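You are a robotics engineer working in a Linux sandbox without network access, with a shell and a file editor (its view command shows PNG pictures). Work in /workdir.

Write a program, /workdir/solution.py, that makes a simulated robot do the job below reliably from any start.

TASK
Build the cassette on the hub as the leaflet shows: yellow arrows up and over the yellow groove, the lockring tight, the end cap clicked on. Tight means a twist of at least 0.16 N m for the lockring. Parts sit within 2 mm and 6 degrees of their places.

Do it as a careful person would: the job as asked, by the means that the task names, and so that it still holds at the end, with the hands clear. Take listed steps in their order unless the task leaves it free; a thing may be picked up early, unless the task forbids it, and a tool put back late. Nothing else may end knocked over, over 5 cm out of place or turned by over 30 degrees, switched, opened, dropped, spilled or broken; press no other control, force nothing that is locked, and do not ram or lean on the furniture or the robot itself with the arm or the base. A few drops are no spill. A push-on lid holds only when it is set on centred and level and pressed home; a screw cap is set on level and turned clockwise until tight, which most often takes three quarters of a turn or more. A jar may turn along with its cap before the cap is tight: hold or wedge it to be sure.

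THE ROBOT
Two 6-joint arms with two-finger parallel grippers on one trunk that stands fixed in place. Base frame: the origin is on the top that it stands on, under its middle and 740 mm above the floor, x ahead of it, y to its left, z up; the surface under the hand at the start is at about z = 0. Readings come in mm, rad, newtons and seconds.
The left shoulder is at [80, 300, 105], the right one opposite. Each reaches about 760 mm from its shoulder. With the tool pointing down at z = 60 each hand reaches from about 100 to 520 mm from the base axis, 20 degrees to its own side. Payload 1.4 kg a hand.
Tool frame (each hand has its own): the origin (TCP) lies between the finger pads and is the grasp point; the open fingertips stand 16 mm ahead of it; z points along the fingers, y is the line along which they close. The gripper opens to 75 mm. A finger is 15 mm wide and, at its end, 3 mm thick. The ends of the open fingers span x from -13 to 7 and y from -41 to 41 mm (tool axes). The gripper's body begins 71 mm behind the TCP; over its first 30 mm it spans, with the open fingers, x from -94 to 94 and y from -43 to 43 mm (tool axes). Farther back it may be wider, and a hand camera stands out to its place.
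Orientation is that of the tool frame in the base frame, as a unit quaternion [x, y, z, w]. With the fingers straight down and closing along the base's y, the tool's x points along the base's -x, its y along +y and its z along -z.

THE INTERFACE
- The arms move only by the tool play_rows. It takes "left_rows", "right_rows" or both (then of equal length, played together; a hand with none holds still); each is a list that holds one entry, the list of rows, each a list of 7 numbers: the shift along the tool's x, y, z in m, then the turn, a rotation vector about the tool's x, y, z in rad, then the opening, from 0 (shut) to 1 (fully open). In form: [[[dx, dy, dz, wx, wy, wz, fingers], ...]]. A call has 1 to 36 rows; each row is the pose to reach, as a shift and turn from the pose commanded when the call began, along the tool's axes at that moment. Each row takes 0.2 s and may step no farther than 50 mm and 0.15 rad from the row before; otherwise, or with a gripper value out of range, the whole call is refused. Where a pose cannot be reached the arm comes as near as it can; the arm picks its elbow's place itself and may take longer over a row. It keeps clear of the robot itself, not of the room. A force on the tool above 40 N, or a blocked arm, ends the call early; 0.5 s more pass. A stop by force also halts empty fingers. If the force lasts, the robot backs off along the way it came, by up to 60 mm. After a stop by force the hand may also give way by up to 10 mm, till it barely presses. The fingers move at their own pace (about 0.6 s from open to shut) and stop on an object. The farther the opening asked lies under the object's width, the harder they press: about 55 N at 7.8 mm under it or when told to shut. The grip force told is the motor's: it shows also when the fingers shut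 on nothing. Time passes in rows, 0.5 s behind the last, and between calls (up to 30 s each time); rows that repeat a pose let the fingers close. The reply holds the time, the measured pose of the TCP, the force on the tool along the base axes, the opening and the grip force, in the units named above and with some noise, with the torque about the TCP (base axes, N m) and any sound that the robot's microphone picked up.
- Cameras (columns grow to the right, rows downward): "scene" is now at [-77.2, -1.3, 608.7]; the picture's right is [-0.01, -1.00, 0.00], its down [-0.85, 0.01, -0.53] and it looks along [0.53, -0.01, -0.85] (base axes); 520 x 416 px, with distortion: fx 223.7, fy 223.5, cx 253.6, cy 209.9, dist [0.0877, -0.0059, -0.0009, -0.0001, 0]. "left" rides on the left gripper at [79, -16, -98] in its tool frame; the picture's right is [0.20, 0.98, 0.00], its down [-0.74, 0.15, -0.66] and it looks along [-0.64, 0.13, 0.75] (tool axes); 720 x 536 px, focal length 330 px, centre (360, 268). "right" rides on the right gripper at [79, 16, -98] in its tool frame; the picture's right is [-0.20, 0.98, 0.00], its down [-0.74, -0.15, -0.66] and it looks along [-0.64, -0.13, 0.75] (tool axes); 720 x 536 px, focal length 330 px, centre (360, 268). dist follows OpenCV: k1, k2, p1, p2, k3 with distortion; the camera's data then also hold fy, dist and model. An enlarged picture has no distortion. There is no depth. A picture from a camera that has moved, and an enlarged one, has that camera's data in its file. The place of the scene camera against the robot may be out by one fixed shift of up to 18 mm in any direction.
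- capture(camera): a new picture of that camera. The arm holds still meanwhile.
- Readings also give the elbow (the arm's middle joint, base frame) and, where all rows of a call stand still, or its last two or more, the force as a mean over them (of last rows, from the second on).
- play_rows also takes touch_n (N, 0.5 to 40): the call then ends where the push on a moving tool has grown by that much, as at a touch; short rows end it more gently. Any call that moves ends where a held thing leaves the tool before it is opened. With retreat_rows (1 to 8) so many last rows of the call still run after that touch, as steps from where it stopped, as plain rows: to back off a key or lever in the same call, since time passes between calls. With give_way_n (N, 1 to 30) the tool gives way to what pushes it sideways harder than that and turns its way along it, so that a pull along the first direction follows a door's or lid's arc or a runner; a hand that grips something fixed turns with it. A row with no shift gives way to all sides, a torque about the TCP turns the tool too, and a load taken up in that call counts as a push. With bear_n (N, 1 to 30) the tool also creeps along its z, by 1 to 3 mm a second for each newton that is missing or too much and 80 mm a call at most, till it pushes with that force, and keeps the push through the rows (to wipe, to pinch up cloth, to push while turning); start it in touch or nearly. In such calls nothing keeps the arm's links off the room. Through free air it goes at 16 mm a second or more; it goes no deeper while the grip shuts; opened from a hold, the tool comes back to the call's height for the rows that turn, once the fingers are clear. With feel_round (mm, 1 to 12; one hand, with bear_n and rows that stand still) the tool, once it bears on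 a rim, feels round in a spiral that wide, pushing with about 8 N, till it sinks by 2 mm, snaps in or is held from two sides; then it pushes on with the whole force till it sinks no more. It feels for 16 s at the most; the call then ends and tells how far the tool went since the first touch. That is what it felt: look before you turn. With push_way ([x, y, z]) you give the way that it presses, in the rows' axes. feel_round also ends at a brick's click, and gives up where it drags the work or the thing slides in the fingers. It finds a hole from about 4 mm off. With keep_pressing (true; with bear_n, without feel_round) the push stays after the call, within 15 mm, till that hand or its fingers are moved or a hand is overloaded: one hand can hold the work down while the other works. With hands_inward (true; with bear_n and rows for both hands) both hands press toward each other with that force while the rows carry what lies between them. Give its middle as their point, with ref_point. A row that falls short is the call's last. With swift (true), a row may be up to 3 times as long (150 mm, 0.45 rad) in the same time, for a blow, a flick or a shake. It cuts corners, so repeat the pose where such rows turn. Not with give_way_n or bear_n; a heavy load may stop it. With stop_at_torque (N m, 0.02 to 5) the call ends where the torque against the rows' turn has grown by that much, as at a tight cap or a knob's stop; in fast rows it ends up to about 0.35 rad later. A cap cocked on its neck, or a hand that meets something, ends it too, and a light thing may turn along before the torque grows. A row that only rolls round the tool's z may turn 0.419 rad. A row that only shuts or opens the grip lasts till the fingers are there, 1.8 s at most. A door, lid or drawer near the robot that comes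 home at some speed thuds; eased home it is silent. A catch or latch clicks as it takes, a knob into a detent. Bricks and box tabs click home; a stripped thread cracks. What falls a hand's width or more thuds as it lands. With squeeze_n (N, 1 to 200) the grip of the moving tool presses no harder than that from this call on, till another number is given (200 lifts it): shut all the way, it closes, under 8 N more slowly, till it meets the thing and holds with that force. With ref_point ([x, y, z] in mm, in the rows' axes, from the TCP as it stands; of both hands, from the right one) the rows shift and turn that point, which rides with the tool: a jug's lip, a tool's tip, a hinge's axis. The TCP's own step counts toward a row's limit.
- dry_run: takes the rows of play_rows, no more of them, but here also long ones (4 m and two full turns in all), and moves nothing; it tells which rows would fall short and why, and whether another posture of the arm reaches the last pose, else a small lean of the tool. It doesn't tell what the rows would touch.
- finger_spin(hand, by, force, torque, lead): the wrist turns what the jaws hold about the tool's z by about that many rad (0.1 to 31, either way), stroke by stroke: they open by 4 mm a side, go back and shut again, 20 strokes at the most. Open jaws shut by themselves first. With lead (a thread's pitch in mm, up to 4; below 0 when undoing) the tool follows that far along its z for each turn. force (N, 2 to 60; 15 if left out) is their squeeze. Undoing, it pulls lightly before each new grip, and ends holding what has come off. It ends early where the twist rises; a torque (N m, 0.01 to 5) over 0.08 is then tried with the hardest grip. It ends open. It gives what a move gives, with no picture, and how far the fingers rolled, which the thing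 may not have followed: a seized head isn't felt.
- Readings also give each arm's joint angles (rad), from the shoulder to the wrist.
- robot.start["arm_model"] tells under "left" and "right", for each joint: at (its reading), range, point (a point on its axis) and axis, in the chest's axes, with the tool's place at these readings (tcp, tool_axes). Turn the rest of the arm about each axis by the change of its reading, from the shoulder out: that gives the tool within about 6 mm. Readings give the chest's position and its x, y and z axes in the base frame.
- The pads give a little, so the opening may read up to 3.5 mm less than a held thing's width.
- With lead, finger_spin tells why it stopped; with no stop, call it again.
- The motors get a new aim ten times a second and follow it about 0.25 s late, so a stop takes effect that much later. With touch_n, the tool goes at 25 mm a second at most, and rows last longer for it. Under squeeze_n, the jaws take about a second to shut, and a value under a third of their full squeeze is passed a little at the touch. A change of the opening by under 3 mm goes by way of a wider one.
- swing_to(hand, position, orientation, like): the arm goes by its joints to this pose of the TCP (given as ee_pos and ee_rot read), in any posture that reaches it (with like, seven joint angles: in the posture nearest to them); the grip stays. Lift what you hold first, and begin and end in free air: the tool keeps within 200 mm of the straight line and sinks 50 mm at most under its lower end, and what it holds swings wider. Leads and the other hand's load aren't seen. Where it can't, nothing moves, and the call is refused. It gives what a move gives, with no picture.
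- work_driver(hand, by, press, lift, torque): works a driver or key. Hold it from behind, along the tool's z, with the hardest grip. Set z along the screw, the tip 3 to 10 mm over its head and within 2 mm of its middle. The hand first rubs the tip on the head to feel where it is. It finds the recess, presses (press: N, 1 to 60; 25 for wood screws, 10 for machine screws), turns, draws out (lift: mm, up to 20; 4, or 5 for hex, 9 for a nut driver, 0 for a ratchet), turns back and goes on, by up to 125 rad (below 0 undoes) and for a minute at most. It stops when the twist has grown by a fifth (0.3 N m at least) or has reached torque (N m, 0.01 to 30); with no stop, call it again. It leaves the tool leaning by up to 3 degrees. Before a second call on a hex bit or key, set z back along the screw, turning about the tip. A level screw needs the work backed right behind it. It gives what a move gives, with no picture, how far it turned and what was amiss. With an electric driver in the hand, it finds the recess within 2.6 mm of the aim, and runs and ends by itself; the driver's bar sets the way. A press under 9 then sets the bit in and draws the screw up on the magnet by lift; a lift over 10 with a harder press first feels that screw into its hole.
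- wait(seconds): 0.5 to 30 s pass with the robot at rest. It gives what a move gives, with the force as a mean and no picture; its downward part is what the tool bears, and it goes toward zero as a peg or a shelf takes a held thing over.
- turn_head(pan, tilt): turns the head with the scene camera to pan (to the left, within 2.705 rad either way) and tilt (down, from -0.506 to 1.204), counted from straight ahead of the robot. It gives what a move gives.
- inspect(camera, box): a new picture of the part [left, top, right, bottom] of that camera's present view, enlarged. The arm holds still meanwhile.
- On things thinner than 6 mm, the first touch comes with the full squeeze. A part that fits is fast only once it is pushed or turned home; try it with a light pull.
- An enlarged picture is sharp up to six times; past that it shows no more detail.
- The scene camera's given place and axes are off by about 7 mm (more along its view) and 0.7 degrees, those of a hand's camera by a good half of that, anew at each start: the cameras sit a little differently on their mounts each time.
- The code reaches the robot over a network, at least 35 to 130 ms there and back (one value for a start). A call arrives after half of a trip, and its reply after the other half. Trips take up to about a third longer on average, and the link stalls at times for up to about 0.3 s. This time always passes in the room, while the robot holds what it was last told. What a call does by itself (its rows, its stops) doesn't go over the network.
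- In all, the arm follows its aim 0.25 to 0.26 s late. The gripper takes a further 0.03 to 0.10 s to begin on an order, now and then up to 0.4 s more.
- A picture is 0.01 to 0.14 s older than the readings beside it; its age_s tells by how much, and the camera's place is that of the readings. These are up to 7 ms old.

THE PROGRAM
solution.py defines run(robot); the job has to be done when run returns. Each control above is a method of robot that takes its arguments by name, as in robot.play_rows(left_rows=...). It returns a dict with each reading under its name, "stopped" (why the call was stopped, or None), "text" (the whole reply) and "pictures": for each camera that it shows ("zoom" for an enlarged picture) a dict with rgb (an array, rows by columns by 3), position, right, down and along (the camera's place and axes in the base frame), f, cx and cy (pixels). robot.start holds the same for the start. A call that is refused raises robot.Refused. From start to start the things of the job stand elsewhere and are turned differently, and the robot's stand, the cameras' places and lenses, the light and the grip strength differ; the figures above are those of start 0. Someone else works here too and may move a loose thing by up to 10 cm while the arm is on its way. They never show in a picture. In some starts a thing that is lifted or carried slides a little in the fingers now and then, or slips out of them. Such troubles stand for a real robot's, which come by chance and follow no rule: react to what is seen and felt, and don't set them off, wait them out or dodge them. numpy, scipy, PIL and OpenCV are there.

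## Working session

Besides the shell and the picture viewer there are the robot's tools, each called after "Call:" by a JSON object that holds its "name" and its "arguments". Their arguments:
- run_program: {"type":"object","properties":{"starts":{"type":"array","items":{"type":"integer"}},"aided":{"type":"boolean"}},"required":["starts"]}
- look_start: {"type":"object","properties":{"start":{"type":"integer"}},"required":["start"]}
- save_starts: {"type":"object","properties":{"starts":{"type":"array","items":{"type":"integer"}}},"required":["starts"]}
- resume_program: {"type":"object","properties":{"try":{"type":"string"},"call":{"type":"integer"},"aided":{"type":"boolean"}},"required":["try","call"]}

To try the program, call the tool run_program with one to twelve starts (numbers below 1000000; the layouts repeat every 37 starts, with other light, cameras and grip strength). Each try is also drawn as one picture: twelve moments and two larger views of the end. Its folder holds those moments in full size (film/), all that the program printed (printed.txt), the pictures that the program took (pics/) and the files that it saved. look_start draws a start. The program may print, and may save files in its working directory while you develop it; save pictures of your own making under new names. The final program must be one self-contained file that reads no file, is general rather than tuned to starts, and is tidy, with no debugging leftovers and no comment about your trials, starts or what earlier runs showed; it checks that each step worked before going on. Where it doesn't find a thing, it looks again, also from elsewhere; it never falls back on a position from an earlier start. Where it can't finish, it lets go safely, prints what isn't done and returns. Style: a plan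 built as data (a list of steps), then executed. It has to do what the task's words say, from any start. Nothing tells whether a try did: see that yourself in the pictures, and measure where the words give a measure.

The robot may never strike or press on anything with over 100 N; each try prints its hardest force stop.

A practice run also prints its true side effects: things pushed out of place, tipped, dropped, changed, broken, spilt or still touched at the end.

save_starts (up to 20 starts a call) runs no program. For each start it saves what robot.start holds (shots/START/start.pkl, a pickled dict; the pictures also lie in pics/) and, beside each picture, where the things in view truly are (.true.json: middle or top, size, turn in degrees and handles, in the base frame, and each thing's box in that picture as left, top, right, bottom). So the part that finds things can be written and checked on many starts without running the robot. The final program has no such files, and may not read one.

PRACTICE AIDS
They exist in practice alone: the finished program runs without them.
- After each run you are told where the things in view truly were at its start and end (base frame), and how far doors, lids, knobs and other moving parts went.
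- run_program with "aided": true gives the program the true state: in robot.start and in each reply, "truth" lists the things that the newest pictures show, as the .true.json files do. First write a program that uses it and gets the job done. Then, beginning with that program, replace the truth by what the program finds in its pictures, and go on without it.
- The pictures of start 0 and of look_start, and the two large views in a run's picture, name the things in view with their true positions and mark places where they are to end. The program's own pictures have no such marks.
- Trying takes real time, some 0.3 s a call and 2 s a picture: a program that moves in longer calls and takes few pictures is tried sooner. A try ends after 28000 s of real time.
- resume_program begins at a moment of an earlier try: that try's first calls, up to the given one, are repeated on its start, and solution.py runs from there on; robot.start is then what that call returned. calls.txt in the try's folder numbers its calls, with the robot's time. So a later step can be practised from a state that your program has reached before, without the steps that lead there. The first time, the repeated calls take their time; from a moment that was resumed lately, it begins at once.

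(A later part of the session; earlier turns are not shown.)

```bash
cd /workdir; cat src/c_shapes.py src/d_vision.py
```

```text
# -------------------------------------------------------------------------------------- shapes

def circle(radius, count, centre=(0, 0)):
    """Points and outward normals of a circle; a negative radius makes a bore."""
    angles = (np.arange(count) + 0.5) * 2 * np.pi / count
    normals = np.c_[np.cos(angles), np.sin(angles)]
    return centre + abs(radius) * normals, np.sign(radius) * normals


def polyline(corners, step):
    """Points and normals along a line that has the material on its left."""
    corners = np.asarray(corners, float)
    points, normals = [], []
    for a, b in zip(corners, corners[1:]):
        count = max(1, round(norm(b - a) / step))
        points += [a + (b - a) * (k + 0.5) / count for k in range(count)]
        normals += [unit(b - a)[::-1] * [1, -1]] * count
    return np.array(points), np.array(normals)


def rectangle(x, y, step, corner=8.0):
    points, normals = polyline([(-x, -y), (x, -y), (x, y), (-x, y), (-x, -y)], step)
    straight = (np.abs(points) < [x - corner, y - corner]).any(1)
    return points[straight], normals[straight]


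def around(line, angles):
    """Copies of a line, turned about the origin."""
    turns = rz(np.asarray(angles))[:, :2, :2]
    return tuple(np.concatenate(part @ np.swapaxes(turns, 1, 2)) for part in line)


def level(points, z):
    return np.c_[points, np.full(len(points), float(z))]


def box(low, high):
    """A box as a list of planes (outward normal, distance)."""
    return np.c_[np.vstack([np.eye(3), -np.eye(3)]), np.r_[high, -np.asarray(low, float)]]


def behind_rings(points, eye, rings):
    """Which points are hidden by upright hollow cylinders (x, y, inner, outer, bottom, top)."""
    x, y, inner, outer, bottom, top = np.asarray(rings, float).T[..., None]
    way = eye - points
    climb = np.where(np.abs(way[:, 2]) < 1e-6, 1e-6, way[:, 2])
    a, b = (bottom + 0.2 - points[:, 2]) / climb, (top - 0.2 - points[:, 2]) / climb
    first, last = np.maximum(np.minimum(a, b), 0.5 / norm(way)), np.minimum(np.maximum(a, b), 1)
    dx, dy = points[:, 0] - x, points[:, 1] - y
    nearest = np.clip(-(dx * way[:, 0] + dy * way[:, 1]) / (norm(way[:, :2]) ** 2 + 1e-9), first, last)
    radii = [np.hypot(dx + t * way[:, 0], dy + t * way[:, 1]) for t in (nearest, first, last)]
    return ((first < last) & (radii[0] < outer - 0.2) & (np.maximum(*radii[1:]) > inner + 0.2)).any(0)


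def behind_planes(points, eye, planes):
    """Which points are hidden by a convex body."""
    outside = points @ planes[:, :3].T - planes[:, 3]
    rate = (eye - points) @ planes[:, :3].T
    cut = -outside / np.where(np.abs(rate) < 1e-9, 1e-9, rate)
    return np.where(rate < 0, cut, 0).max(1).clip(0) < np.where(rate >= 0, cut, 1).min(1).clip(None, 1)


def behind_balls(points, eye, centres, radii):
    way = eye - points
    part = np.clip(((centres[:, None] - points) * way).sum(-1) / norm(way) ** 2, 0, 1)
    return (norm(points + part[..., None] * way - centres[:, None]) < radii[:, None]).any(0)


class Shape:
    """A thing's upright walls, the rings that it fills and its coloured spots. Its bulk, which the
    arms keep clear of, is a list of blocks: (middle, half size, radius added in x and y)."""

    teeth, threaded = 0, False

    def __init__(self, slack=(0.06, 0.1)):
        self.walls, self.rings, self.spots, self.bulk, self.screen = [], [], [], [], None
        self.slack = spread(*slack)

    def wall(self, line, bottom, top, foot=True):
        self.walls.append((*line, bottom, top, foot))
        return self

    def tube(self, outer, bottom, top, inner=0.0, centre=(0, 0), foot=True, step=2.5):
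        self.rings.append((*centre, inner or -1, outer, bottom, top))
        if inner:
            self.wall(circle(-inner, round(6.3 * inner / step), centre), bottom, top, foot)
        return self.wall(circle(outer, max(10, round(6.3 * outer / step)), centre), bottom, top, foot)

    def block(self, bottom, top, radius=0.0, centre=(0, 0), half=(0, 0)):
        self.bulk.append((*centre, (bottom + top) / 2, *half, (top - bottom) / 2, radius))
        return self

    def spot(self, colour, points, z, wanted=True):
        self.spots.append((colour, level(points, z), wanted))
        return self

    def outline(self, eye):
        """Points on the edges that face the eye, with their tangents and outward normals."""
        found = []
        for points, normals, bottom, top, foot in self.walls:
            facing = ((eye[:2] - points) * normals).sum(1)
            along = level(normals[:, ::-1] * [-1, 1], 0)
            for z, open_to_eye, wanted in ((top, eye[2] > top, True), (bottom, eye[2] < bottom, foot)):
                seen = wanted & (open_to_eye | (facing > 0))
                found.append(np.hstack([level(points, z), along, level(normals, 0)])[seen])
        for x, y, _, radius, bottom, top in self.rings:
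            away = eye[:2] - (x, y)
            if top - bottom > 4.5 and norm(away) > 1.5 * radius:
                half = np.degrees(np.arccos(radius / norm(away)))
                for out in around([unit(away)[None]], [-half, half])[0]:
                    found.append([[*((x, y) + radius * out), z, 0, 0, 1, *out, 0]
                                  for z in np.linspace(bottom + 1.5, top - 1.5, min(6, round((top - bottom) / 2.5)))])
        found = np.vstack(found)
        tall = [ring for ring in self.rings if ring[5] - ring[4] > 4.5]
        if tall:
            found = found[~behind_rings(found[:, :3], eye, tall)]
        return found[:, :3], found[:, 3:6], found[:, 6:]


class FingerShape(Shape):
    """The edges of the open fingers as the hand's own camera sees them."""

    INNER = [(-8.7, 38.25, 13.6), (-14.3, 37.65, 5.0), (-19.3, 37.85, -0.3), (-27.2, 38.3, -9.4)]
    OUTER = [(5.1, 42.5, 3.0), (5.25, 44.85, -10.8), (5.3, 46.9, -16.9), (5.3, 54.5, -34.6)]

    def __init__(self):
        super().__init__((0.1, 0.05))
        edges = []
        for corners, out in ((np.array(self.INNER), -1), (np.array(self.OUTER), 1)):
            edges += [[*(a + (b - a) * t), *unit(b - a), 0, out, 0]
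                      for a, b in zip(corners, corners[1:]) for t in np.linspace(0.1, 0.9, 6)]
        self.edges = np.vstack([edges, np.array(edges) * np.tile([1, -1, 1], 3)])
        self.spots = [("black", self.edges[::2, :3] + k * self.edges[::2, 6:], k < 0) for k in (-1.2, 1.5)]

    def outline(self, eye):
        return self.edges[:, :3], self.edges[:, 3:6], self.edges[:, 6:]


def plate_shape(x, y, colour, slack):
    """A base plate with a screw in each corner."""
    shape = Shape(slack).wall(rectangle(x, y, (x + y) / 20), 0, PLATE, foot=False).block(0, PLATE, half=(x, y))
    for centre in grid([7.7 - x, x - 7.7], [7.7 - y, y - 7.7]):
        shape.wall(circle(3.25, 10, centre), PLATE, PLATE + 0.3, foot=False)
    shape.spot(colour, rectangle(x - 7, y - 7, (x + y) / 10)[0], PLATE)
    return shape.spot(colour, rectangle(x + 9, y + 9, (x + y) / 10)[0], PLATE, False)


def stand_shape():
    shape = plate_shape(42, 60, "blue", (0.25, 0.15))
    shape.tube(28.6, 91.6, 94.6, foot=False, step=5)
    shape.spot("red", circle(13, 10)[0], 125)
    shape.rings += [(0, 0, -1, 29, 8, 45), (0, 0, -1, 19, 45, 102)]
    return shape.block(0, 30, half=(23, 30)).block(36, 46, 29).block(30, 102, 22).block(88, 96, 29)


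def freehub_shape():
    """The splined body and the axle's end; the origin is the middle of the body's top."""
    shape = Shape().tube(9.45, -5, 3.0, foot=False, step=1.5).tube(7.4, 3.0, 11.05, foot=False, step=1.5)
    shape.wall(circle(6.4, 30), 11.05, 12.05, foot=False).wall(circle(-15.0, 54), -5, 0, foot=False)
    ribs = np.array([(14.3, 30.7)] + [(angle - 10.7, angle + 10.7) for angle in range(60, 320, 40)] + [(329.3, 345.7)]) + 180
    shape.wall(arcs(17.1, ribs), -36.2, -0.6, foot=False).tube(20.1, -39.2, -36.2, foot=False, step=3)
    shape.rings.append((0, 0, 15.0, 17.2, -36.2, -0.5))
    shape.block(-39, 0, 17.2).block(0, 12, 7.4)
    return shape.spot("red", circle(15.5, 24)[0], 0).spot("red", circle(5, 8)[0], 12, False)


def tray_shape():
    shape = plate_shape(131, 135, "grey", (0.25, 0.1))
    for centre in POSTS:
        shape.tube(14.45, 24, 27.7, centre=centre, foot=False, step=4)
        shape.rings.append((*centre, -1, 19.8, PLATE, 24))
        shape.block(0, 24, 19.8, centre)
    return shape


def rack_shape():
    shape = plate_shape(85, 117.6, "grey", (0.25, 0.1))
    for centre in SLOTS.values():
        shape.block(0, 21, centre=centre, half=(7, 35))
    return shape


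def leaflet_shape():
    """The origin is the middle of the lower edge; x runs up the sheet."""
    width, height = LEAFLET
    shape = Shape((1, 0.3)).block(-12, 0, centre=(height / 2, 0), half=(height / 2, width / 2))
    shape.screen = box((0, -width / 2, -4), (height, width / 2, -1))
    points, normals = rectangle(height / 2, width / 2, 15)
    shape.wall((points + (height / 2, 0), normals), -1, 0, foot=False)
    for margin in (-7, 12):
        shape.spot("white", rectangle(height / 2 + margin, width / 2 + margin, 25)[0] + (height / 2, 0), 0, margin < 0)
    return shape


def post_shape():
    """The pole that carries the head; it leans back."""
    return Shape().block(0, 110, 48).block(110, 250, 32, (-12, 0)).block(250, 450, 45, (-50, 0)).block(450, 700, 65, (-85, 0))


def neighbours_shape():
    """The room that the work places on either side take up, from the foot of the hub."""
    shape = Shape().block(0, 55, centre=(150, 790), half=(290, 400)).block(0, 140, centre=(280, 790), half=(220, 400))
    shape.block(0, 135, centre=(200, -945), half=(290, 400))
    return shape.block(0, 330, centre=(370, 830), half=(220, 400)).block(0, 330, centre=(400, -1005), half=(220, 400))


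def polar(radius, degrees):
    return np.stack([radius * np.cos(np.radians(degrees)), radius * np.sin(np.radians(degrees))], -1)


def arcs(radius, spans, step=6.0):
    """Points and normals on arcs of a circle; a negative radius makes a bore."""
    angles = np.concatenate([np.linspace(a + 2, b - 2, max(2, round((b - a) / step))) for a, b in spans])
    return polar(abs(radius), angles), polar(np.sign(radius), angles)


def flanks(radius, spans):
    """The radial sides of splines."""
    angles = np.ravel(spans)
    return polar(radius, angles), polar(1, angles + np.tile([-90, 90], len(spans)))


def ring_shape(radius, height, teeth=0, entry=-0.5, colour=None):
    """A part that goes on the hub. The origin is the middle of its underside, which first meets
    the hub at the height entry."""
    shape = Shape().block(0, height, radius)
    shape.radius, shape.height, shape.teeth, shape.entry, shape.colour = radius, height, teeth, entry, colour
    return shape


def sprocket_shape(teeth, collar=0.0):
    """The x axis runs through the yellow arrow."""
    pitch, half, top = 6.35 / np.sin(np.pi / teeth), 180 / teeth, collar + SHEET
    seat = (pitch, 0) - polar(4.15, np.array([60, 30, 0]))
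    corner = seat[0] + np.arange(2, 6, 0.01)[:, None] * polar(1, -30)
    flank = apply(rz(half), level(np.vstack([corner[np.abs(norm(corner) - pitch - 2).argmin()], seat]), 0))[:, :2]
    tooth = polyline(np.vstack([flank[::-1] * [1, -1], flank]), 2.2)
    tabs = np.array([(-12.5, 12.5)] + [(angle - 7.5, angle + 7.5) for angle in range(40, 360, 40)])
    gaps = np.c_[tabs[:, 1], np.r_[tabs[1:, 0], 347.5]]
    shape = ring_shape(pitch + 2, top, teeth).wall(around(tooth, 2 * half * np.arange(teeth)), collar, top)
    for line in (arcs(-16.45, tabs), arcs(-17.75, gaps), flanks(17.1, tabs)):
        shape.wall(line, 0, top, foot=False)
    shape.rings.append((0, 0, 16.4, pitch + 1.5, collar, top))
    return shape.spot("yellow", grid([19.8, 20.5] if teeth < 14 else [21, 22.5], [-0.6, 0, 0.6]), top + 0.05)


def spacer_shape():
    return ring_shape(21.3, SPACER).tube(21.3, 0, SPACER, inner=17.65, step=2)


def lockring_shape():
    shape = ring_shape(20, 12, entry=0, colour="purple").wall(circle(19.4, 60), 11, 12, foot=False).wall(circle(19.9, 40), 5, 5.1)
    shape.wall(circle(-11.5, 36), 0, 12).wall(circle(14.5, 40), 0, 1)
    shape.rings += [(0, 0, 11.5, 19.6, 5, 12), (0, 0, 11.5, 14.5, 0, 5)]
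    shape.threaded = True
    return shape.spot("purple", circle(15.5, 24)[0], 12).spot("purple", circle(26, 24)[0], 11, False)


def cap_shape():
    shape = ring_shape(9.5, 16, entry=12, colour="yellow").tube(9.45, 0, 16, step=1.3).wall(circle(-6.1, 30), 16, 16)
    shape.wall(circle(-7.7, 30), 0, 0)
    return shape.spot("yellow", circle(7.8, 20)[0], 16).spot("yellow", circle(15, 20)[0], 15, False)


PLATE, SHEET, SPACER, TOP = 7.7, 1.6, 2.35, 141.2
POSTS = [(x, y) for x in (-96, -24, 48) for y in (105, 35, -35, -105) if (x, y) != (48, 35)]
SLOTS = {25: (55, 57.5), 23: (55, -57.5), 21: (0, -57.5), 19: (-55, 57.5), 17: (0, 57.5), 15: (-55, -57.5)}
LEAFLET, LEAN = (426, 305), 31


# -------------------------------------------------------------------------------------- vision

def ramp(value, low, high):
    return np.clip((value - low) / (high - low), 0, 1).astype(np.float32)


def balance(rgb):
    """Gains that give the table's wood its usual colour, to take out a camera's colour cast."""
    pixels = cv2.blur(np.asarray(rgb), (5, 5)).reshape(-1, 3)[::7] + 4.0
    tint = -np.diff(np.log(pixels))
    warm = (tint.sum(1) > 0.42) & (pixels[:, 0] > 90)
    if warm.sum() < 100:
        return np.ones(3, np.float32)
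    counts, *bins = np.histogram2d(*tint[warm].T, bins=40, range=[(-0.2, 1.0)] * 2)
    peak = np.unravel_index(cv2.GaussianBlur(counts, (0, 0), 1.5).argmax(), counts.shape)
    wood = warm & (norm(tint - [bins[0][peak[0]], bins[1][peak[1]]]) < 0.1)
    return ((200, 158, 100) / np.median(pixels[wood], 0)).astype(np.float32)


class Picture:
    """A picture without distortion, taken by the camera of a node."""

    WAYS = 6

    def __init__(self, data, camera):
        self.camera, self.rgb = camera, np.asarray(data["rgb"])
        self.focal, self.centre = float(data["f"]), np.array([data["cx"], data["cy"]], float)
        self.size = np.array(self.rgb.shape[1::-1])
        self.tone = cv2.GaussianBlur(np.sqrt(self.rgb.astype(np.float32) + 4), (0, 0), 0.9)
        dx, dy = (cv2.Sobel(self.tone, cv2.CV_32F, *way, scale=1 / 8) for way in ((1, 0), (0, 1)))
        xx, xy, yy = (dx * dx).sum(2), (dx * dy).sum(2), (dy * dy).sum(2)
        self.grain = float(np.sqrt(np.percentile(xx[::4, ::4], 40))) + 0.015
        angles = np.arange(self.WAYS) * np.pi / self.WAYS
        across = [np.sqrt(np.abs(c * c * xx + 2 * c * s * xy + s * s * yy))
                  for c, s in zip(np.cos(angles).tolist(), np.sin(angles).tolist())]
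        self.edges = []
        for k in range(self.WAYS):
            clear = np.maximum(across[k] - 1.5 * across[k - self.WAYS // 2] - 2 * self.grain, 0)
            self.edges.append(clear / (clear + 0.2))
        self.maps = {}

    def colour(self, name):
        if name not in self.maps:
            r, g, b = np.log(cv2.GaussianBlur(self.rgb * self.camera.gains, (0, 0), 0.8) + 8).transpose(2, 0, 1)
            self.maps[name] = {
                "red": lambda: ramp(r - np.maximum(g, b), 0.45, 0.8),
                "blue": lambda: ramp(b - r, 0.3, 0.55) * ramp(g - r, 0, 0.15),
                "purple": lambda: ramp(np.minimum(r, b) - g, 0.15, 0.4),
                "yellow": lambda: np.maximum(ramp(g - b, 0.7, 1.0) * ramp(r - g, 0.75, 0.55),
                                             ramp(self.rgb[..., 1], 235, 245) * ramp(self.rgb[..., 2], 205, 190)),
                "grey": lambda: ramp(r - b, 0.4, 0.2) * ramp(g, 5.2, 4.9),
                "white": lambda: ramp(r - b, 0.45, 0.3) * ramp(g, 4.9, 5.15),
                "black": lambda: ramp(g, 4.9, 3.4),
            }[name]()
        return self.maps[name]

    def pixels(self, points):
        """Image places of points that are given in the camera's frame."""
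        return points[..., :2] / np.maximum(points[..., 2:], 1) * self.focal + self.centre

    def project(self, points):
        return self.pixels(apply(inv(self.camera.pose()), points))

    def ground(self, pixels, z):
        """Where the lines of sight through pixels meet a level."""
        eye = self.camera.pose()
        ways = np.insert((pixels - self.centre) / self.focal, 2, 1, axis=-1) @ eye[:3, :3].T
        return eye[:3, 3] + ways * (z - eye[2, 3]) / np.minimum(ways[..., 2:], -1e-3)

    def inside(self, pixels, border=4):
        return ((pixels > border) & (pixels < self.size - border)).all(-1)

    def sample(self, image, pixels):
        at = np.clip(pixels, 0, self.size - 1).astype(int)
        return image[at[..., 1], at[..., 0]]

    def flow(self, view, points):
        """How the pixels of a thing's points move with a small motion of the thing."""
        seen = apply(view, points)
        depth = np.maximum(seen[:, 2], 1)[:, None, None]
        lens = np.concatenate([np.tile(np.eye(2), (len(seen), 1, 1)), -seen[:, :2, None] / depth], 2)
        shifts = self.focal / depth * lens @ view[:3, :3]
        return np.concatenate([shifts, np.cross(points[:, None], shifts)], 2)

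    def match(self, pixels, normals, scale):
        """How far along its normal the likeliest edge lies from each pixel, and its weight."""
        steps = np.arange(-2.5 * scale - 2, 2.5 * scale + 2.01, 0.5)
        line = pixels[:, None] + steps[:, None] * normals[:, None] - 0.5
        tone = sum(cv2.remap(self.tone, (line + k * (normals[:, ::-1] * [-1, 1])[:, None]).astype(np.float32),
                             None, cv2.INTER_LINEAR, borderMode=cv2.BORDER_REPLICATE) for k in (-1.5, 0, 1.5)) / 3
        slope = norm(tone[:, 2:] - tone[:, :-2])
        before, here, after = slope[:, :-2], slope[:, 1:-1], slope[:, 2:]
        places = steps[2:-2] + 0.25 * np.clip((before - after) / np.minimum(before - 2 * here + after, -1e-6), -2, 2)
        strength = np.where((here > before) & (here >= after), np.maximum(here - 2 * self.grain, 0), 0)
        best = np.arange(len(pixels)), (strength * np.exp(-0.5 * (places / scale) ** 2)).argmax(1)
        miss, strength = places[best], strength[best]
        return miss, strength / (strength + 0.15) / (1 + (miss / scale) ** 2) ** 2


class Thing(Node):
    lost = False

    def __init__(self, belief, name, shape, parent, value, sigma):
        super().__init__(belief, parent, value, sigma)
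        self.name, self.shape = name, shape


class Sight:
    """The visible edges of one thing in one picture."""

    def __init__(self, picture, thing, hidden):
        self.picture, self.thing = picture, thing
        self.slip = np.zeros(6)
        view, pose = self.view(), thing.pose()
        eye = picture.camera.pose()[:3, 3]
        edge_on = bool(thing.shape.teeth) * ramp(abs(unit(inv(view)[:3, 3])[2]), 0.28, 0.14)
        self.slack = thing.shape.slack + edge_on * spread((3, 3, 0), (0, 0, 6))

        def visible(points):
            seen = apply(view, points)
            return picture.inside(picture.pixels(seen)) & (seen[:, 2] > 20) & ~hidden(apply(pose, points), eye, thing)

        points, tangents, outward = thing.shape.outline(inv(view)[:3, 3])
        keep = visible(points)
        self.points = points[keep]
        shifts = picture.flow(view, self.points)[..., :3]
        normals = unit(np.einsum("nij,nj->ni", shifts, tangents[keep]))[:, ::-1] * [1, -1]
        self.normals = normals * np.sign(np.einsum("ni,nij,nj->n", normals, shifts, outward[keep]) + 1e-9)[:, None]
        self.spots = [(colour, spots[visible(spots)], wanted) for colour, spots, wanted in thing.shape.spots]

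    def view(self):
        return inv(self.picture.camera.pose()) @ self.thing.pose() @ frame(self.slip[:3], self.slip[3:])

    def evidence(self, scale):
        """Normal equations for the thing's pose against the camera. Edges may all look a little
        too wide, and each picture may be off as a whole by its slack, most of all from a sprocket's edge."""
        view = self.view()
        miss, weight = self.picture.match(self.picture.pixels(apply(view, self.points)), self.normals, scale)
        self.quality = float(weight.mean())
        law = np.c_[np.einsum("ni,nij->nj", self.normals, self.picture.flow(view, self.points)), np.ones(len(miss))]
        weight = weight / scale ** 2
        H, b = law.T @ (law * weight[:, None]), law.T @ (weight * miss)
        share = H[:6, 6] / (H[6, 6] + 1 / 0.4 ** 2)
        H, b = H[:6, :6] - np.outer(share, H[6, :6]), b[:6] - share * b[6]
        damp = np.linalg.inv(np.eye(6) + H * self.slack ** 2)
        return damp @ H, damp @ (b + H @ self.slip)


def search(belief, sights, random):
    """Looks for the best match of edges and colours among all likely errors, coarse to fine."""
    laws = np.vstack([sight.thing.against(sight.picture.camera) for sight in sights])
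    values, vectors = np.linalg.eigh(laws @ belief.cover @ laws.T)
    kept = values > 1e-12
    root, lift = vectors[:, kept] * np.sqrt(values[kept]), belief.cover @ laws.T @ (vectors[:, kept] / np.sqrt(values[kept]))
    groups, across = [], []
    for k, sight in enumerate(sights):
        picture, view = sight.picture, sight.view()
        some = random.permutation(len(sight.points))[:150]
        normals = sight.normals[some]
        ways = np.round(np.arctan2(normals[:, 1], normals[:, 0]) / np.pi * picture.WAYS).astype(int) % picture.WAYS
        sets = [(way, sight.points[some][ways == way], 1.0) for way in range(picture.WAYS)]
        for key, points, sign in sets + [(colour, spots, 1.0 if wanted else -1.0) for colour, spots, wanted in sight.spots]:
            if len(points):
                flow = picture.flow(view, points) @ root[6 * k:6 * k + 6]
                groups.append((picture, key, picture.pixels(apply(view, points)), flow, sign))
        across.append(np.einsum("ni,nij->nj", normals, picture.flow(view, sight.points[some]) @ root[6 * k:6 * k + 6]))
    across = np.vstack(across)
    _, reach, axes = np.linalg.svd(across / np.sqrt(len(across)), full_matrices=False)
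    if reach[0] < 1.5:
        return np.zeros(len(lift))
    axes, reach = axes[reach > 0.4], reach[reach > 0.4]
    groups = [(*group[:3], (group[3] @ axes.T).astype(np.float32), group[4]) for group in groups]
    tries = random.normal(size=(3000, len(reach))) * random.uniform(0.5, 1.6, (3000, 1))
    for scale in np.geomspace(max(reach[0] / 2.5, 2), 1.5, max(2, round(np.log2(reach[0])))):
        maps, width = {}, (2 * round(scale / 2) + 1,) * 2
        for picture, key, *_ in groups:
            if (picture, key) not in maps:
                image = picture.colour(key) if isinstance(key, str) else cv2.dilate(picture.edges[key], np.ones(width))
                maps[picture, key] = cv2.blur(cv2.blur(image, width), width)
        for _ in range(3):
            score = -0.5 * norm(tries) ** 2
            for picture, key, pixels, flow, sign in groups:
                moved = pixels + (tries.astype(np.float32) @ flow.reshape(-1, len(reach)).T).reshape(len(tries), -1, 2)
                score += 0.7 * sign * picture.sample(maps[picture, key], moved).sum(1)
            best = tries[np.argsort(-score)[:40]]
            jitter = random.normal(size=(760, len(reach))) * np.minimum(0.6, scale / reach) * random.uniform(0.2, 1, (760, 1))
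            tries = np.vstack([best, np.tile(best, (19, 1)) + jitter])
    return lift @ axes.T @ best[0]


def refine(belief, pictures, things, hidden, random):
    """Corrects the belief with what the pictures show of the things. Returns for each thing the
    share of its edges that were found."""
    def sights():
        found = [Sight(picture, thing, hidden) for picture in pictures for thing in things]
        return [sight for sight in found if len(sight.points) >= 12]

    seen = sights()
    if not seen:
        return {thing: 0.0 for thing in things}
    total = search(belief, seen, random)
    belief.nudge(total)
    seen, same = sights() or seen, np.eye(len(total))
    laws = [sight.thing.against(sight.picture.camera) for sight in seen]
    for scale in (3.0, 3.0, 2.2, 2.2, 1.6, 1.3, 1.3, 1.3):
        equations = [sight.evidence(scale) for sight in seen]
        H = sum(law.T @ part @ law for law, (part, _) in zip(laws, equations))
        b = sum(law.T @ part for law, (_, part) in zip(laws, equations))
        cover = np.linalg.solve(same + belief.cover @ H, belief.cover)
        step = cover @ (b + H @ total) - total
        for sight, law, (H, b) in zip(seen, laws, equations):
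            sight.slip = sight.slack ** 2 * (b - H @ law @ step)
        belief.nudge(step)
        total = total + step
    belief.cover = (cover + cover.T) / 2
    return {thing: max([sight.quality for sight in seen if sight.thing is thing], default=0.0) for thing in things}
```

```bash
cd /workdir; cat src/e_arm.py src/f_cell.py
```

```text
# ---------------------------------------------------------------------------------------- arms

FULL_OPENING, SLIT, CAMERA_BALL = 75.0, 8.0, 18.5
STIFFNESS = np.array([80.0, 80.0, 80.0, 10.0, 10.0, 10.0])
LINK_BALLS = np.array(
    [(0, 0, 0, 35, 50), (0, 20, 0, 105, 48), (1, 0, 0, 264, 48), (2, 245, 0, 60, 42), (3, 30, 0, 25, 36),
     (3, 74, 0, 50, 38), (4, 0, 0, 0, 36), (4, 30, 0, 0, 32), (6, -44, 0, -112, 31)]
    + [(1, 0, 0, z, 38) for z in (55, 105, 155, 205)] + [(2, x, 0, 58, 36) for x in (15, 60, 105, 150, 195)]
    + [(6, x, y, -82, 19) for x in (-14, -44, -74) for y in (-25, 0, 25)])
FINGER_BALLS = np.array(
    [(1, 1.5, 13, 3), (-4, 1.5, 13, 3), (0, 2, 6, 4), (-8, 2, 6, 4), (-1, 3, -4, 5), (-15, 3, -4, 5), (-3, 6, -17, 7),
     (-22, 6, -17, 7), (-6, 9, -35, 10), (-32, 9, -35, 10), (-10, 14, -56, 14), (-48, 14, -56, 14)])


def pose_of(position, quaternion):
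    return frame(position, Rotation.from_quat(quaternion).as_rotvec())


def camera_pose(data):
    T = frame(data["position"])
    T[:3, :3] = Rotation.from_matrix(np.c_[data["right"], data["down"], data["along"]]).as_matrix()
    return T


class Camera(Node):
    def __init__(self, belief, name, parent, value, sigma, data):
        super().__init__(belief, parent, value, sigma)
        self.name, self.gains = name, balance(data["rgb"])
        self.focal, self.centre = float(data["f"]), np.array([data["cx"], data["cy"]], float)
        self.size = np.array(np.shape(data["rgb"])[1::-1])
        self.barrel = float(data["dist"][0]) if "dist" in data else 0.0

    def shows(self, point):
        seen = apply(inv(self.pose()), point)
        return seen[2] > 40 and (np.abs(seen[:2]) / seen[2] * self.focal < self.size / 2 - 25).all()

    def box(self, point, radius):
        """The part of the view that shows a ball."""
        seen = apply(inv(self.pose()), point)
        way = seen[:2] / max(seen[2], 1)
        half = np.clip(self.focal * radius / max(seen[2], 1) * np.sqrt(1 + way @ way) / self.size[1], 1 / 12, 0.5) * self.size
        middle = np.clip(self.centre + self.focal * way * (1 + self.barrel * (way @ way)), half, self.size - half)
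        return [float(edge) for edge in (*(middle - half), *(middle + half))]


class Arm:
    """One arm. Goals are true poses; the commands lead them by what the soft joints lag."""

    def __init__(self, cell, name, side):
        self.cell, self.name, self.side = cell, name, side
        start = cell.robot.start
        read = pose_of(start[name + "_ee_pos"], start[name + "_ee_rot"])
        self.tool = Joints(cell.belief, side, inverse(side, read)[0])
        data = start["pictures"][name]
        self.camera = Camera(cell.belief, name, self.tool, inv(read) @ camera_pose(data), spread((2.5, 2.5, 5), 0.35), data)
        self.fingers = Thing(cell.belief, name + " fingers", FingerShape(), self.tool, np.eye(4), spread(0, 0))
        self.aim, self.aim_known, self.held = self.tool.q, False, None
        self.note(start, True)
        self.opening = min(self.width, FULL_OPENING)

    def note(self, reply, moved):
        read = pose_of(reply[self.name + "_ee_pos"], reply[self.name + "_ee_rot"])
        change = offset(forward(self.side, self.tool.q), read)
        if moved or norm(change[:3]) > 0.3 or norm(change[3:]) > 0.004:
            self.tool.moved_to(inverse(self.side, read)[0])
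        self.width, self.grip = reply[self.name + "_width"], reply[self.name + "_gripper_force"]
        self.force, self.torque = (np.array(reply[self.name + key]) for key in ("_contact_force", "_wrist_torque"))

    def pose(self):
        return self.tool.pose()

    def solve(self, poses):
        """True joint angles for tool poses, and the room that the motors keep to their limits."""
        q, room = inverse(self.side, poses)
        read = q - (self.tool.true() - self.tool.q)
        return q, np.minimum(room + 0.04, np.minimum(read - LOW, HIGH - read).min(-1))

    def balls(self, q, width=None, loaded=True):
        """Centres and radii of balls that stand for the arm and what it holds."""
        width = self.width if width is None else width
        x, y, z = self.camera.value[:3, 3]
        extra = [(x, y, z, CAMERA_BALL), (x - 30, y, z - 5, 8), (x - 55, y, z - 10, 8)]
        extra += [(x, sense * (y + width / 2), z, radius) for x, y, z, radius in FINGER_BALLS for sense in (-1, 1)]
        if self.held and loaded:
            shape = self.held.shape
            rim = apply(self.held.value, level(circle(shape.radius - 2, 12)[0], shape.height / 2))
            extra += [(*point, max(2, shape.height / 2)) for point in rim]
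        balls = np.vstack([LINK_BALLS, np.c_[np.full(len(extra), 6), extra]])
        frames = links(self.side, q)[..., balls[:, 0].astype(int), :3, :]
        return (frames[..., :3] @ balls[:, 1:4, None])[..., 0] + frames[..., 3], balls[:, 4], balls[:, 0]

    def hand_balls(self, width):
        """The balls of the empty hand, in the tool's frame."""
        centres, radii, link = self.balls(self.tool.q, width, False)
        return apply(inv(forward(self.side, self.tool.q)), centres[link == 6]), radii[link == 6]

    def hides(self, points, eye, q=None):
        """Which points the arm hides from an eye."""
        q = self.tool.true() if q is None else q
        tool, (centres, radii, _) = inv(forward(self.side, q)), self.balls(q)
        bulky = (radii > 30) | (radii == CAMERA_BALL) & (norm(centres - eye) > 5)
        hidden = behind_balls(points, eye, centres[bulky], radii[bulky])
        points, eye, gap = apply(tool, points), apply(tool, eye), self.width / 2
        for sense in (-1, 1):
            finger = np.array([(0, -sense, 0, 0.3 - gap), (1, 0, 0, 6.5), (0, 0, 1, 17.5), (0, 0, -1, 72),
                               (-1, 0, 0.78, 20.5), (0, sense, 0.42, gap + 9.5)])
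            hidden |= behind_planes(points, eye, finger)
        return hidden | behind_planes(points, eye, box((-90, -gap - 38, -92), (7, gap + 38, -58)))

    def call(self, control, **arguments):
        reply = getattr(self.cell.robot, control)(**arguments)
        for arm in self.cell.arms:
            arm.note(reply, arm is self)
        return reply

    def resume(self):
        """Makes the commanded pose known again by commanding one."""
        q = np.clip(self.tool.q, LOW + 0.01, HIGH - 0.01)
        T = forward(self.side, q)
        self.call("swing_to", hand=self.name, position=T[:3, 3].tolist(), like=np.insert(q, 2, 0).tolist(),
                  orientation=Rotation.from_matrix(T[:3, :3]).as_quat().tolist())
        self.aim, self.aim_known = q, True

    def play(self, aims, opening=None, **options):
        """Commands a list of joint angles, one a row. Returns the last reply."""
        if not self.aim_known:
            self.resume()
        self.opening = self.opening if opening is None else float(np.clip(opening, 0, FULL_OPENING))
        aims = np.vstack([self.aim, np.clip(aims, LOW + 0.004, HIGH - 0.004)])
        aims = np.vstack([np.linspace(a, b, 2 + int(self.rows_needed(a, b, 47, 0.145)))[1:] for a, b in zip(aims, aims[1:])])
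        for first in range(0, len(aims), 36):
            begin = forward(self.side, self.aim)
            rows = [[*(offset(begin, T) * np.repeat([0.001, 1], 3)).tolist(), self.opening / FULL_OPENING]
                    for T in forward(self.side, aims[first:first + 36])]
            reply = self.call("play_rows", **{self.name + "_rows": [rows]}, **options)
            self.aim, self.heard = aims[first:first + 36][-1], reply["text"]
            if reply["stopped"] or "out of reach" in reply["text"]:
                self.aim, self.aim_known = self.tool.q, "now the measured" in reply["text"]
                break
        return reply

    def rows_needed(self, start, end, mm, rad):
        T = forward(self.side, np.linspace(start, end, 11))
        steps = inv(T[:-1]) @ T[1:]
        return 10 * max(norm(steps[:, :3, 3]).max() / mm, Rotation.from_matrix(steps[:, :3, :3]).magnitude().max() / rad)

    def ramp(self, start, end, step):
        """Joint angles for rows from one posture to another, eased at both ends."""
        count = max(self.rows_needed(start, end, step, 0.135), np.abs(end - start).max() / 0.2)
        speeds = np.r_[0.4, np.ones(int(np.ceil(count))), 0.5, 0.2] if count > 1 else np.ones(1)
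        return start + (end - start) * (np.cumsum(speeds) / speeds.sum())[:, None]

    def follow(self, postures, opening=None):
        """Goes through true postures in free air."""
        stops = [self.aim] + [self.tool.reading_for(q) for q in postures]
        reply = self.play(np.vstack([self.ramp(a, b, 42) for a, b in zip(stops, stops[1:])]), opening)
        return self.aim_known and not reply["stopped"]

    def travel(self, goal, opening=None, ignore=()):
        """Goes to a posture or a tool pose on a way that is clear."""
        q = goal if goal.ndim == 1 else inverse(self.side, goal)[0]
        width = max(self.width, 0 if opening is None else opening)
        for _ in range(3):
            if self.follow(self.cell.route(self, q, width, ignore), opening):
                return
        raise Trouble(f"the {self.name} arm was stopped on its way")

    def aims_for(self, poses, gain=1.0):
        """Commands for true poses near the present one, keeping the present lead."""
        q, room = self.solve(np.array(poses))
        if room.min() < -0.01:
            raise Trouble(f"the {self.name} arm does not reach far enough")
        return self.aim + gain * (np.array([self.tool.reading_for(one) for one in q]) - self.tool.q)

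    def glide(self, goal, step=10.0, opening=None, **options):
        """Moves the tool on a straight line."""
        here = self.pose()
        way = offset(here, goal)
        count = int(max(1, np.ceil(norm(way[:3]) / step), np.ceil(norm(way[3:]) / 0.1)))
        return self.play(self.aims_for([between(here, goal, (k + 1) / count) for k in range(count)]), opening, **options)

    def lean(self, forces, point, q=None):
        """By how much the commands must lead the soft joints to push a point with these forces."""
        motions = joint_motions(self.side, links(self.side, self.tool.true() if q is None else q))
        levers = (motions[:3] + np.cross(motions[3:].T, point).T) / 1000
        return np.asarray(forces) @ levers / STIFFNESS

    def settle(self, goal, mm=0.5, degrees=0.5, point=np.eye(4), tries=6):
        """Corrects the command until a frame that rides with the tool has come to its goal."""
        for _ in range(tries):
            miss = offset(self.pose() @ point, goal)
            if norm(miss[:3]) < mm and np.degrees(norm(miss[3:])) < degrees:
                return True
            self.play(self.aims_for([goal @ inv(point)], 0.65))
        return False

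    def fingers_to(self, opening, **options):
        return self.play([self.aim] * 2, opening, **options)


# ---------------------------------------------------------------------------------- work place

JOINT_COSTS = np.array([2, 2, 1.5, 1, 0.7, 0.4])


def block_distance(points, blocks):
    """Distance from points to the nearest of some blocks."""
    beyond = np.abs(points[:, None] - blocks[:, :3]) - blocks[:, 3:6]
    flat = np.hypot(beyond[..., 0].clip(0), beyond[..., 1].clip(0)) + beyond[..., :2].max(-1).clip(None, 0) - blocks[:, 6]
    return (np.hypot(flat.clip(0), beyond[..., 2].clip(0)) + np.maximum(flat, beyond[..., 2]).clip(None, 0)).min(1)


class Cell:
    """The robot, the things around it and what is believed about them."""

    def __init__(self, robot):
        self.robot, self.belief, self.random = robot, Belief(), np.random.default_rng(1)
        self.right, self.left = self.arms = Arm(self, "right", 1), Arm(self, "left", -1)
        data = robot.start["pictures"]["scene"]
        self.head = Node(self.belief, None, camera_pose(data), spread(0, 0))
        self.scene = Camera(self.belief, "scene", self.head, np.eye(4), spread((7, 7, 11), 0.6), data)
        self.table = Node(self.belief, None, np.eye(4), spread((0, 0, 2), (0.05, 0.05, 0)))
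        self.things = []
        self.add("head post", post_shape(), self.table, np.eye(4), spread(0, 0))

    def add(self, name, shape, parent, value, sigma):
        self.things.append(Thing(self.belief, name, shape, parent, value, sigma))
        return self.things[-1]

    def other(self, arm):
        return self.left if arm is self.right else self.right

    # ---- seeing

    def hidden(self, points, eye, thing):
        hidden = np.zeros(len(points), bool)
        if not isinstance(thing.shape, FingerShape) and len(points):
            for arm in self.arms:
                hidden |= arm.hides(points, eye)
            for cover in self.things:
                local = inv(cover.pose())
                if cover is not thing and cover.shape.rings and not cover.lost:
                    hidden |= behind_rings(apply(local, points), apply(local, eye), cover.shape.rings)
                if cover is not thing and cover.shape.screen is not None:
                    hidden |= behind_planes(apply(local, points), apply(local, eye), cover.shape.screen)
        return hidden

    def picture(self, camera, point=None, radius=None):
        """A picture of the whole view, or of a ball around a point."""
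        box = [0, 0, *map(int, camera.size)] if point is None else camera.box(point, radius)
        data = self.robot.inspect(camera=camera.name, box=box)["pictures"]["zoom"]
        if camera is self.scene:
            self.head.value = camera_pose(data)
        return Picture(data, camera)

    def fit(self, pictures, things, least=None):
        """Corrects the belief by pictures, unless one of the things in least matches worse than
        its value there. Returns whether it did."""
        kept = self.belief.keep()
        self.quality = refine(self.belief, pictures, things, self.hidden, self.random)
        if any(self.quality[thing] < value for thing, value in (least or {}).items()):
            self.belief.restore(kept)
            return False
        return True

    def covered(self, picture):
        """A mask of the places in a picture where an arm hides the table."""
        columns, rows = picture.size // 6
        points = picture.ground(grid(np.arange(columns), np.arange(rows)) * 6 + 3, 0)
        mask = np.any([arm.hides(points, picture.camera.pose()[:3, 3]) for arm in self.arms], 0)
        return cv2.resize(cv2.dilate(np.uint8(mask.reshape(columns, rows).T), np.ones((3, 3))), tuple(map(int, picture.size))) > 0

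    def scan(self, picture, shape, poses, covered=False):
        """How well the colours of a shape show in a picture, for each of many poses (0 to 1)."""
        scores = []
        for colour, spots, wanted in shape.spots:
            pixels = picture.project(apply(poses, spots))
            shown = picture.sample(np.where(covered, 0.5, cv2.blur(picture.colour(colour), (5, 5))), pixels)
            scores.append(((shown if wanted else 1 - shown) * picture.inside(pixels)).mean(-1))
        return np.prod(scores, 0)

    def viewpoint(self, arm, point, distance, way, play=20.0, avoid=(), radius=20.0):
        """A posture from which the hand's camera sees a point and a radius around it past the shut
        fingers, from about a distance and a direction. The other arm may be in the postures in avoid."""
        count, random, way, other = 16000, self.random, unit(np.asarray(way, float)), self.other(arm)
        ways = unit(way + random.normal(size=(count, 3)) * random.uniform(0.05, 0.9, (count, 1)))
        ranges = distance * (0.85 + 1.3 * random.random(count) ** 2)
        eyes = np.tile(np.eye(4), (count, 1, 1))
        across = unit(np.cross(ways, random.normal(size=(count, 3))))
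        eyes[:, :3] = np.stack([across, np.cross(across, ways), -ways, point + ways * ranges[:, None]], -1)
        aside, below = random.uniform(-25, 25, count), random.uniform(17, 28, count)
        q, room = arm.solve(eyes @ rx(-below) @ ry(aside) @ inv(arm.camera.value))
        cost = (np.degrees(np.arccos(np.clip(ways @ way, -1, 1))) / play + 3 * np.abs(np.log(ranges / distance))
                + 0.25 * norm(q - arm.tool.true()) + np.abs(aside) / 60 + 2 * (0.3 - room).clip(0))
        others, able = list(avoid) or [other.tool.true()], np.flatnonzero((room > 0.08) & (ways[:, 2] > 0.25))
        hidden = np.mean([other.hides(eyes[able, :3, 3], spot, posture) for posture in others
                          for spot in point + level(circle(radius, 6)[0], 0)], 0)
        cost = cost[able] + 8 * hidden
        best, order = (np.inf, None), np.argsort(cost)
        for some in np.array_split(order, 1 + len(order) // 100):
            if not len(some) or cost[some[0]] > best[0]:
                break
            gaps = self.clearance(arm, q[able[some]], SLIT, others=others)
            total = np.where(gaps > 14, cost[some] + 0.25 * (28 - gaps).clip(0), np.inf)
            if total.min() < best[0]:
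                best = total.min(), q[able[some[total.argmin()]]]
        if best[1] is None:
            raise Trouble(f"the {arm.name} camera finds no free view")
        return best[1]

    # ---- keeping clear

    def clearance(self, arm, postures, width=None, ignore=(), others=None):
        """The least distance of an arm from the table, the things, its own base and the other arm.
        That one may be in any of the postures in others; with none, it makes way as far as it can."""
        centres, radii, link = arm.balls(postures, width, arm.held not in ignore)
        moving = link > 0
        base = norm(centres[:, link > 3, None] - centres[:, None, link < 2]) - radii[link > 3, None] - radii[link < 2]
        centres, radii = centres[:, moving], radii[moving]
        gaps = centres[..., 2] - self.table.pose()[2, 3] + (0 if self.table not in ignore else 1e3)
        other = self.other(arm)
        for thing in self.things:
            if thing.shape.bulk and thing not in ignore and not thing.lost and thing is not arm.held and thing is not other.held:
                blocks, local = np.array(thing.shape.bulk), apply(inv(thing.pose()), centres)
                reach = (np.abs(blocks[:, :3]) + blocks[:, 3:6] + blocks[:, 6:] * [1, 1, 0]).max(0)
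                near = (np.abs(local) < reach + 45 + radii[:, None]).all(-1)
                gaps[near] = np.minimum(gaps[near], block_distance(local[near], blocks))
        gaps = np.minimum((gaps - radii).min(1), base.min((1, 2)) + 11)
        shoulder = np.array([(70, -300 * other.side, 125)]), np.array([62])
        for theirs, sizes, *_ in [other.balls(q) for q in ([other.tool.true()] if others is None else others)] or [shoulder]:
            gaps = np.minimum(gaps, (distances(centres, theirs) - radii[:, None] - sizes).min((1, 2)))
        return np.minimum(gaps, 45)

    def route(self, arm, goal, width, ignore=()):
        """Postures that lead to a goal with room to spare. Random trees grow from both ends until
        they meet; the room asked for shrinks the longer that takes."""
        ends = np.array([arm.tool.true(), goal])
        end_gaps, end_poses = self.clearance(arm, ends, width, ignore), forward(arm.side, ends)

        def reach(start, end):
            """How far the straight way is free, and whether all of it is."""
            q = np.linspace(start, end, 3 + int(norm((end - start) * JOINT_COSTS) * 14))
            away = norm(forward(arm.side, q)[:, None, :3, 3] - end_poses[:, :3, 3])
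            free = self.clearance(arm, q, width, ignore) >= np.minimum((end_gaps - 2 + 0.006 * margin * away).min(1), margin)
            return (end, True) if free.all() else (q[max(0, free.argmin() - 2)], False)

        def grow(tree, target):
            way = tree[norm((np.array([way[-1] for way in tree]) - target) * JOINT_COSTS).argmin()]
            q, arrived = reach(way[-1], target)
            tree.append(way + [q])
            return arrived

        exits, room = arm.solve(np.array([shift(0, 0, up) @ T @ shift(0, 0, -back) for up, back in ((50, 0), (0, 50), (60, 40), (110, 0))
                                          for T in end_poses]))
        hints = np.vstack([ends[::-1], np.where(room[:, None] > 0.05, exits, np.tile(ends, (4, 1))),
                           [np.r_[q[0], folded, q[4:]] for folded in ((-0.3, 1.4, 0.9), (-0.9, 2.0, 0.8)) for q in ends]])
        trees = [[ends[0]]], [[ends[1]]]
        for k, margin in enumerate(np.geomspace(1, 0.002, 1500) * 22 + 8):
            target = hints[k] if k < len(hints) else (
                self.random.dirichlet([1.6 / len(hints)] * len(hints)) @ hints + self.random.normal(size=6) * min(0.1 + k / 500, 0.5))
            target = target if k < len(hints) else np.clip(target, np.maximum(LOW + 0.12, [-9, -9, 0.6, -9, -9, -9]), HIGH - 0.12)
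            grow(trees[k % 2], target)
            if grow(trees[1 - k % 2], trees[k % 2][-1][-1]):
                way = np.array(trees[0][-1] + trees[1][-1][-2::-1])
                stops, way = [ends[0]], np.linspace(way[:-1], way[1:], 4, axis=1)[:, 1:].reshape(-1, 6)
                while len(way):
                    far = next((n for n in range(len(way) - 1, 0, -1) if reach(stops[-1], way[n])[1]), 0)
                    stops, way = stops + [way[far]], way[far + 1:]
                return stops[1:]
        raise Trouble(f"the {arm.name} arm finds no free way")
```

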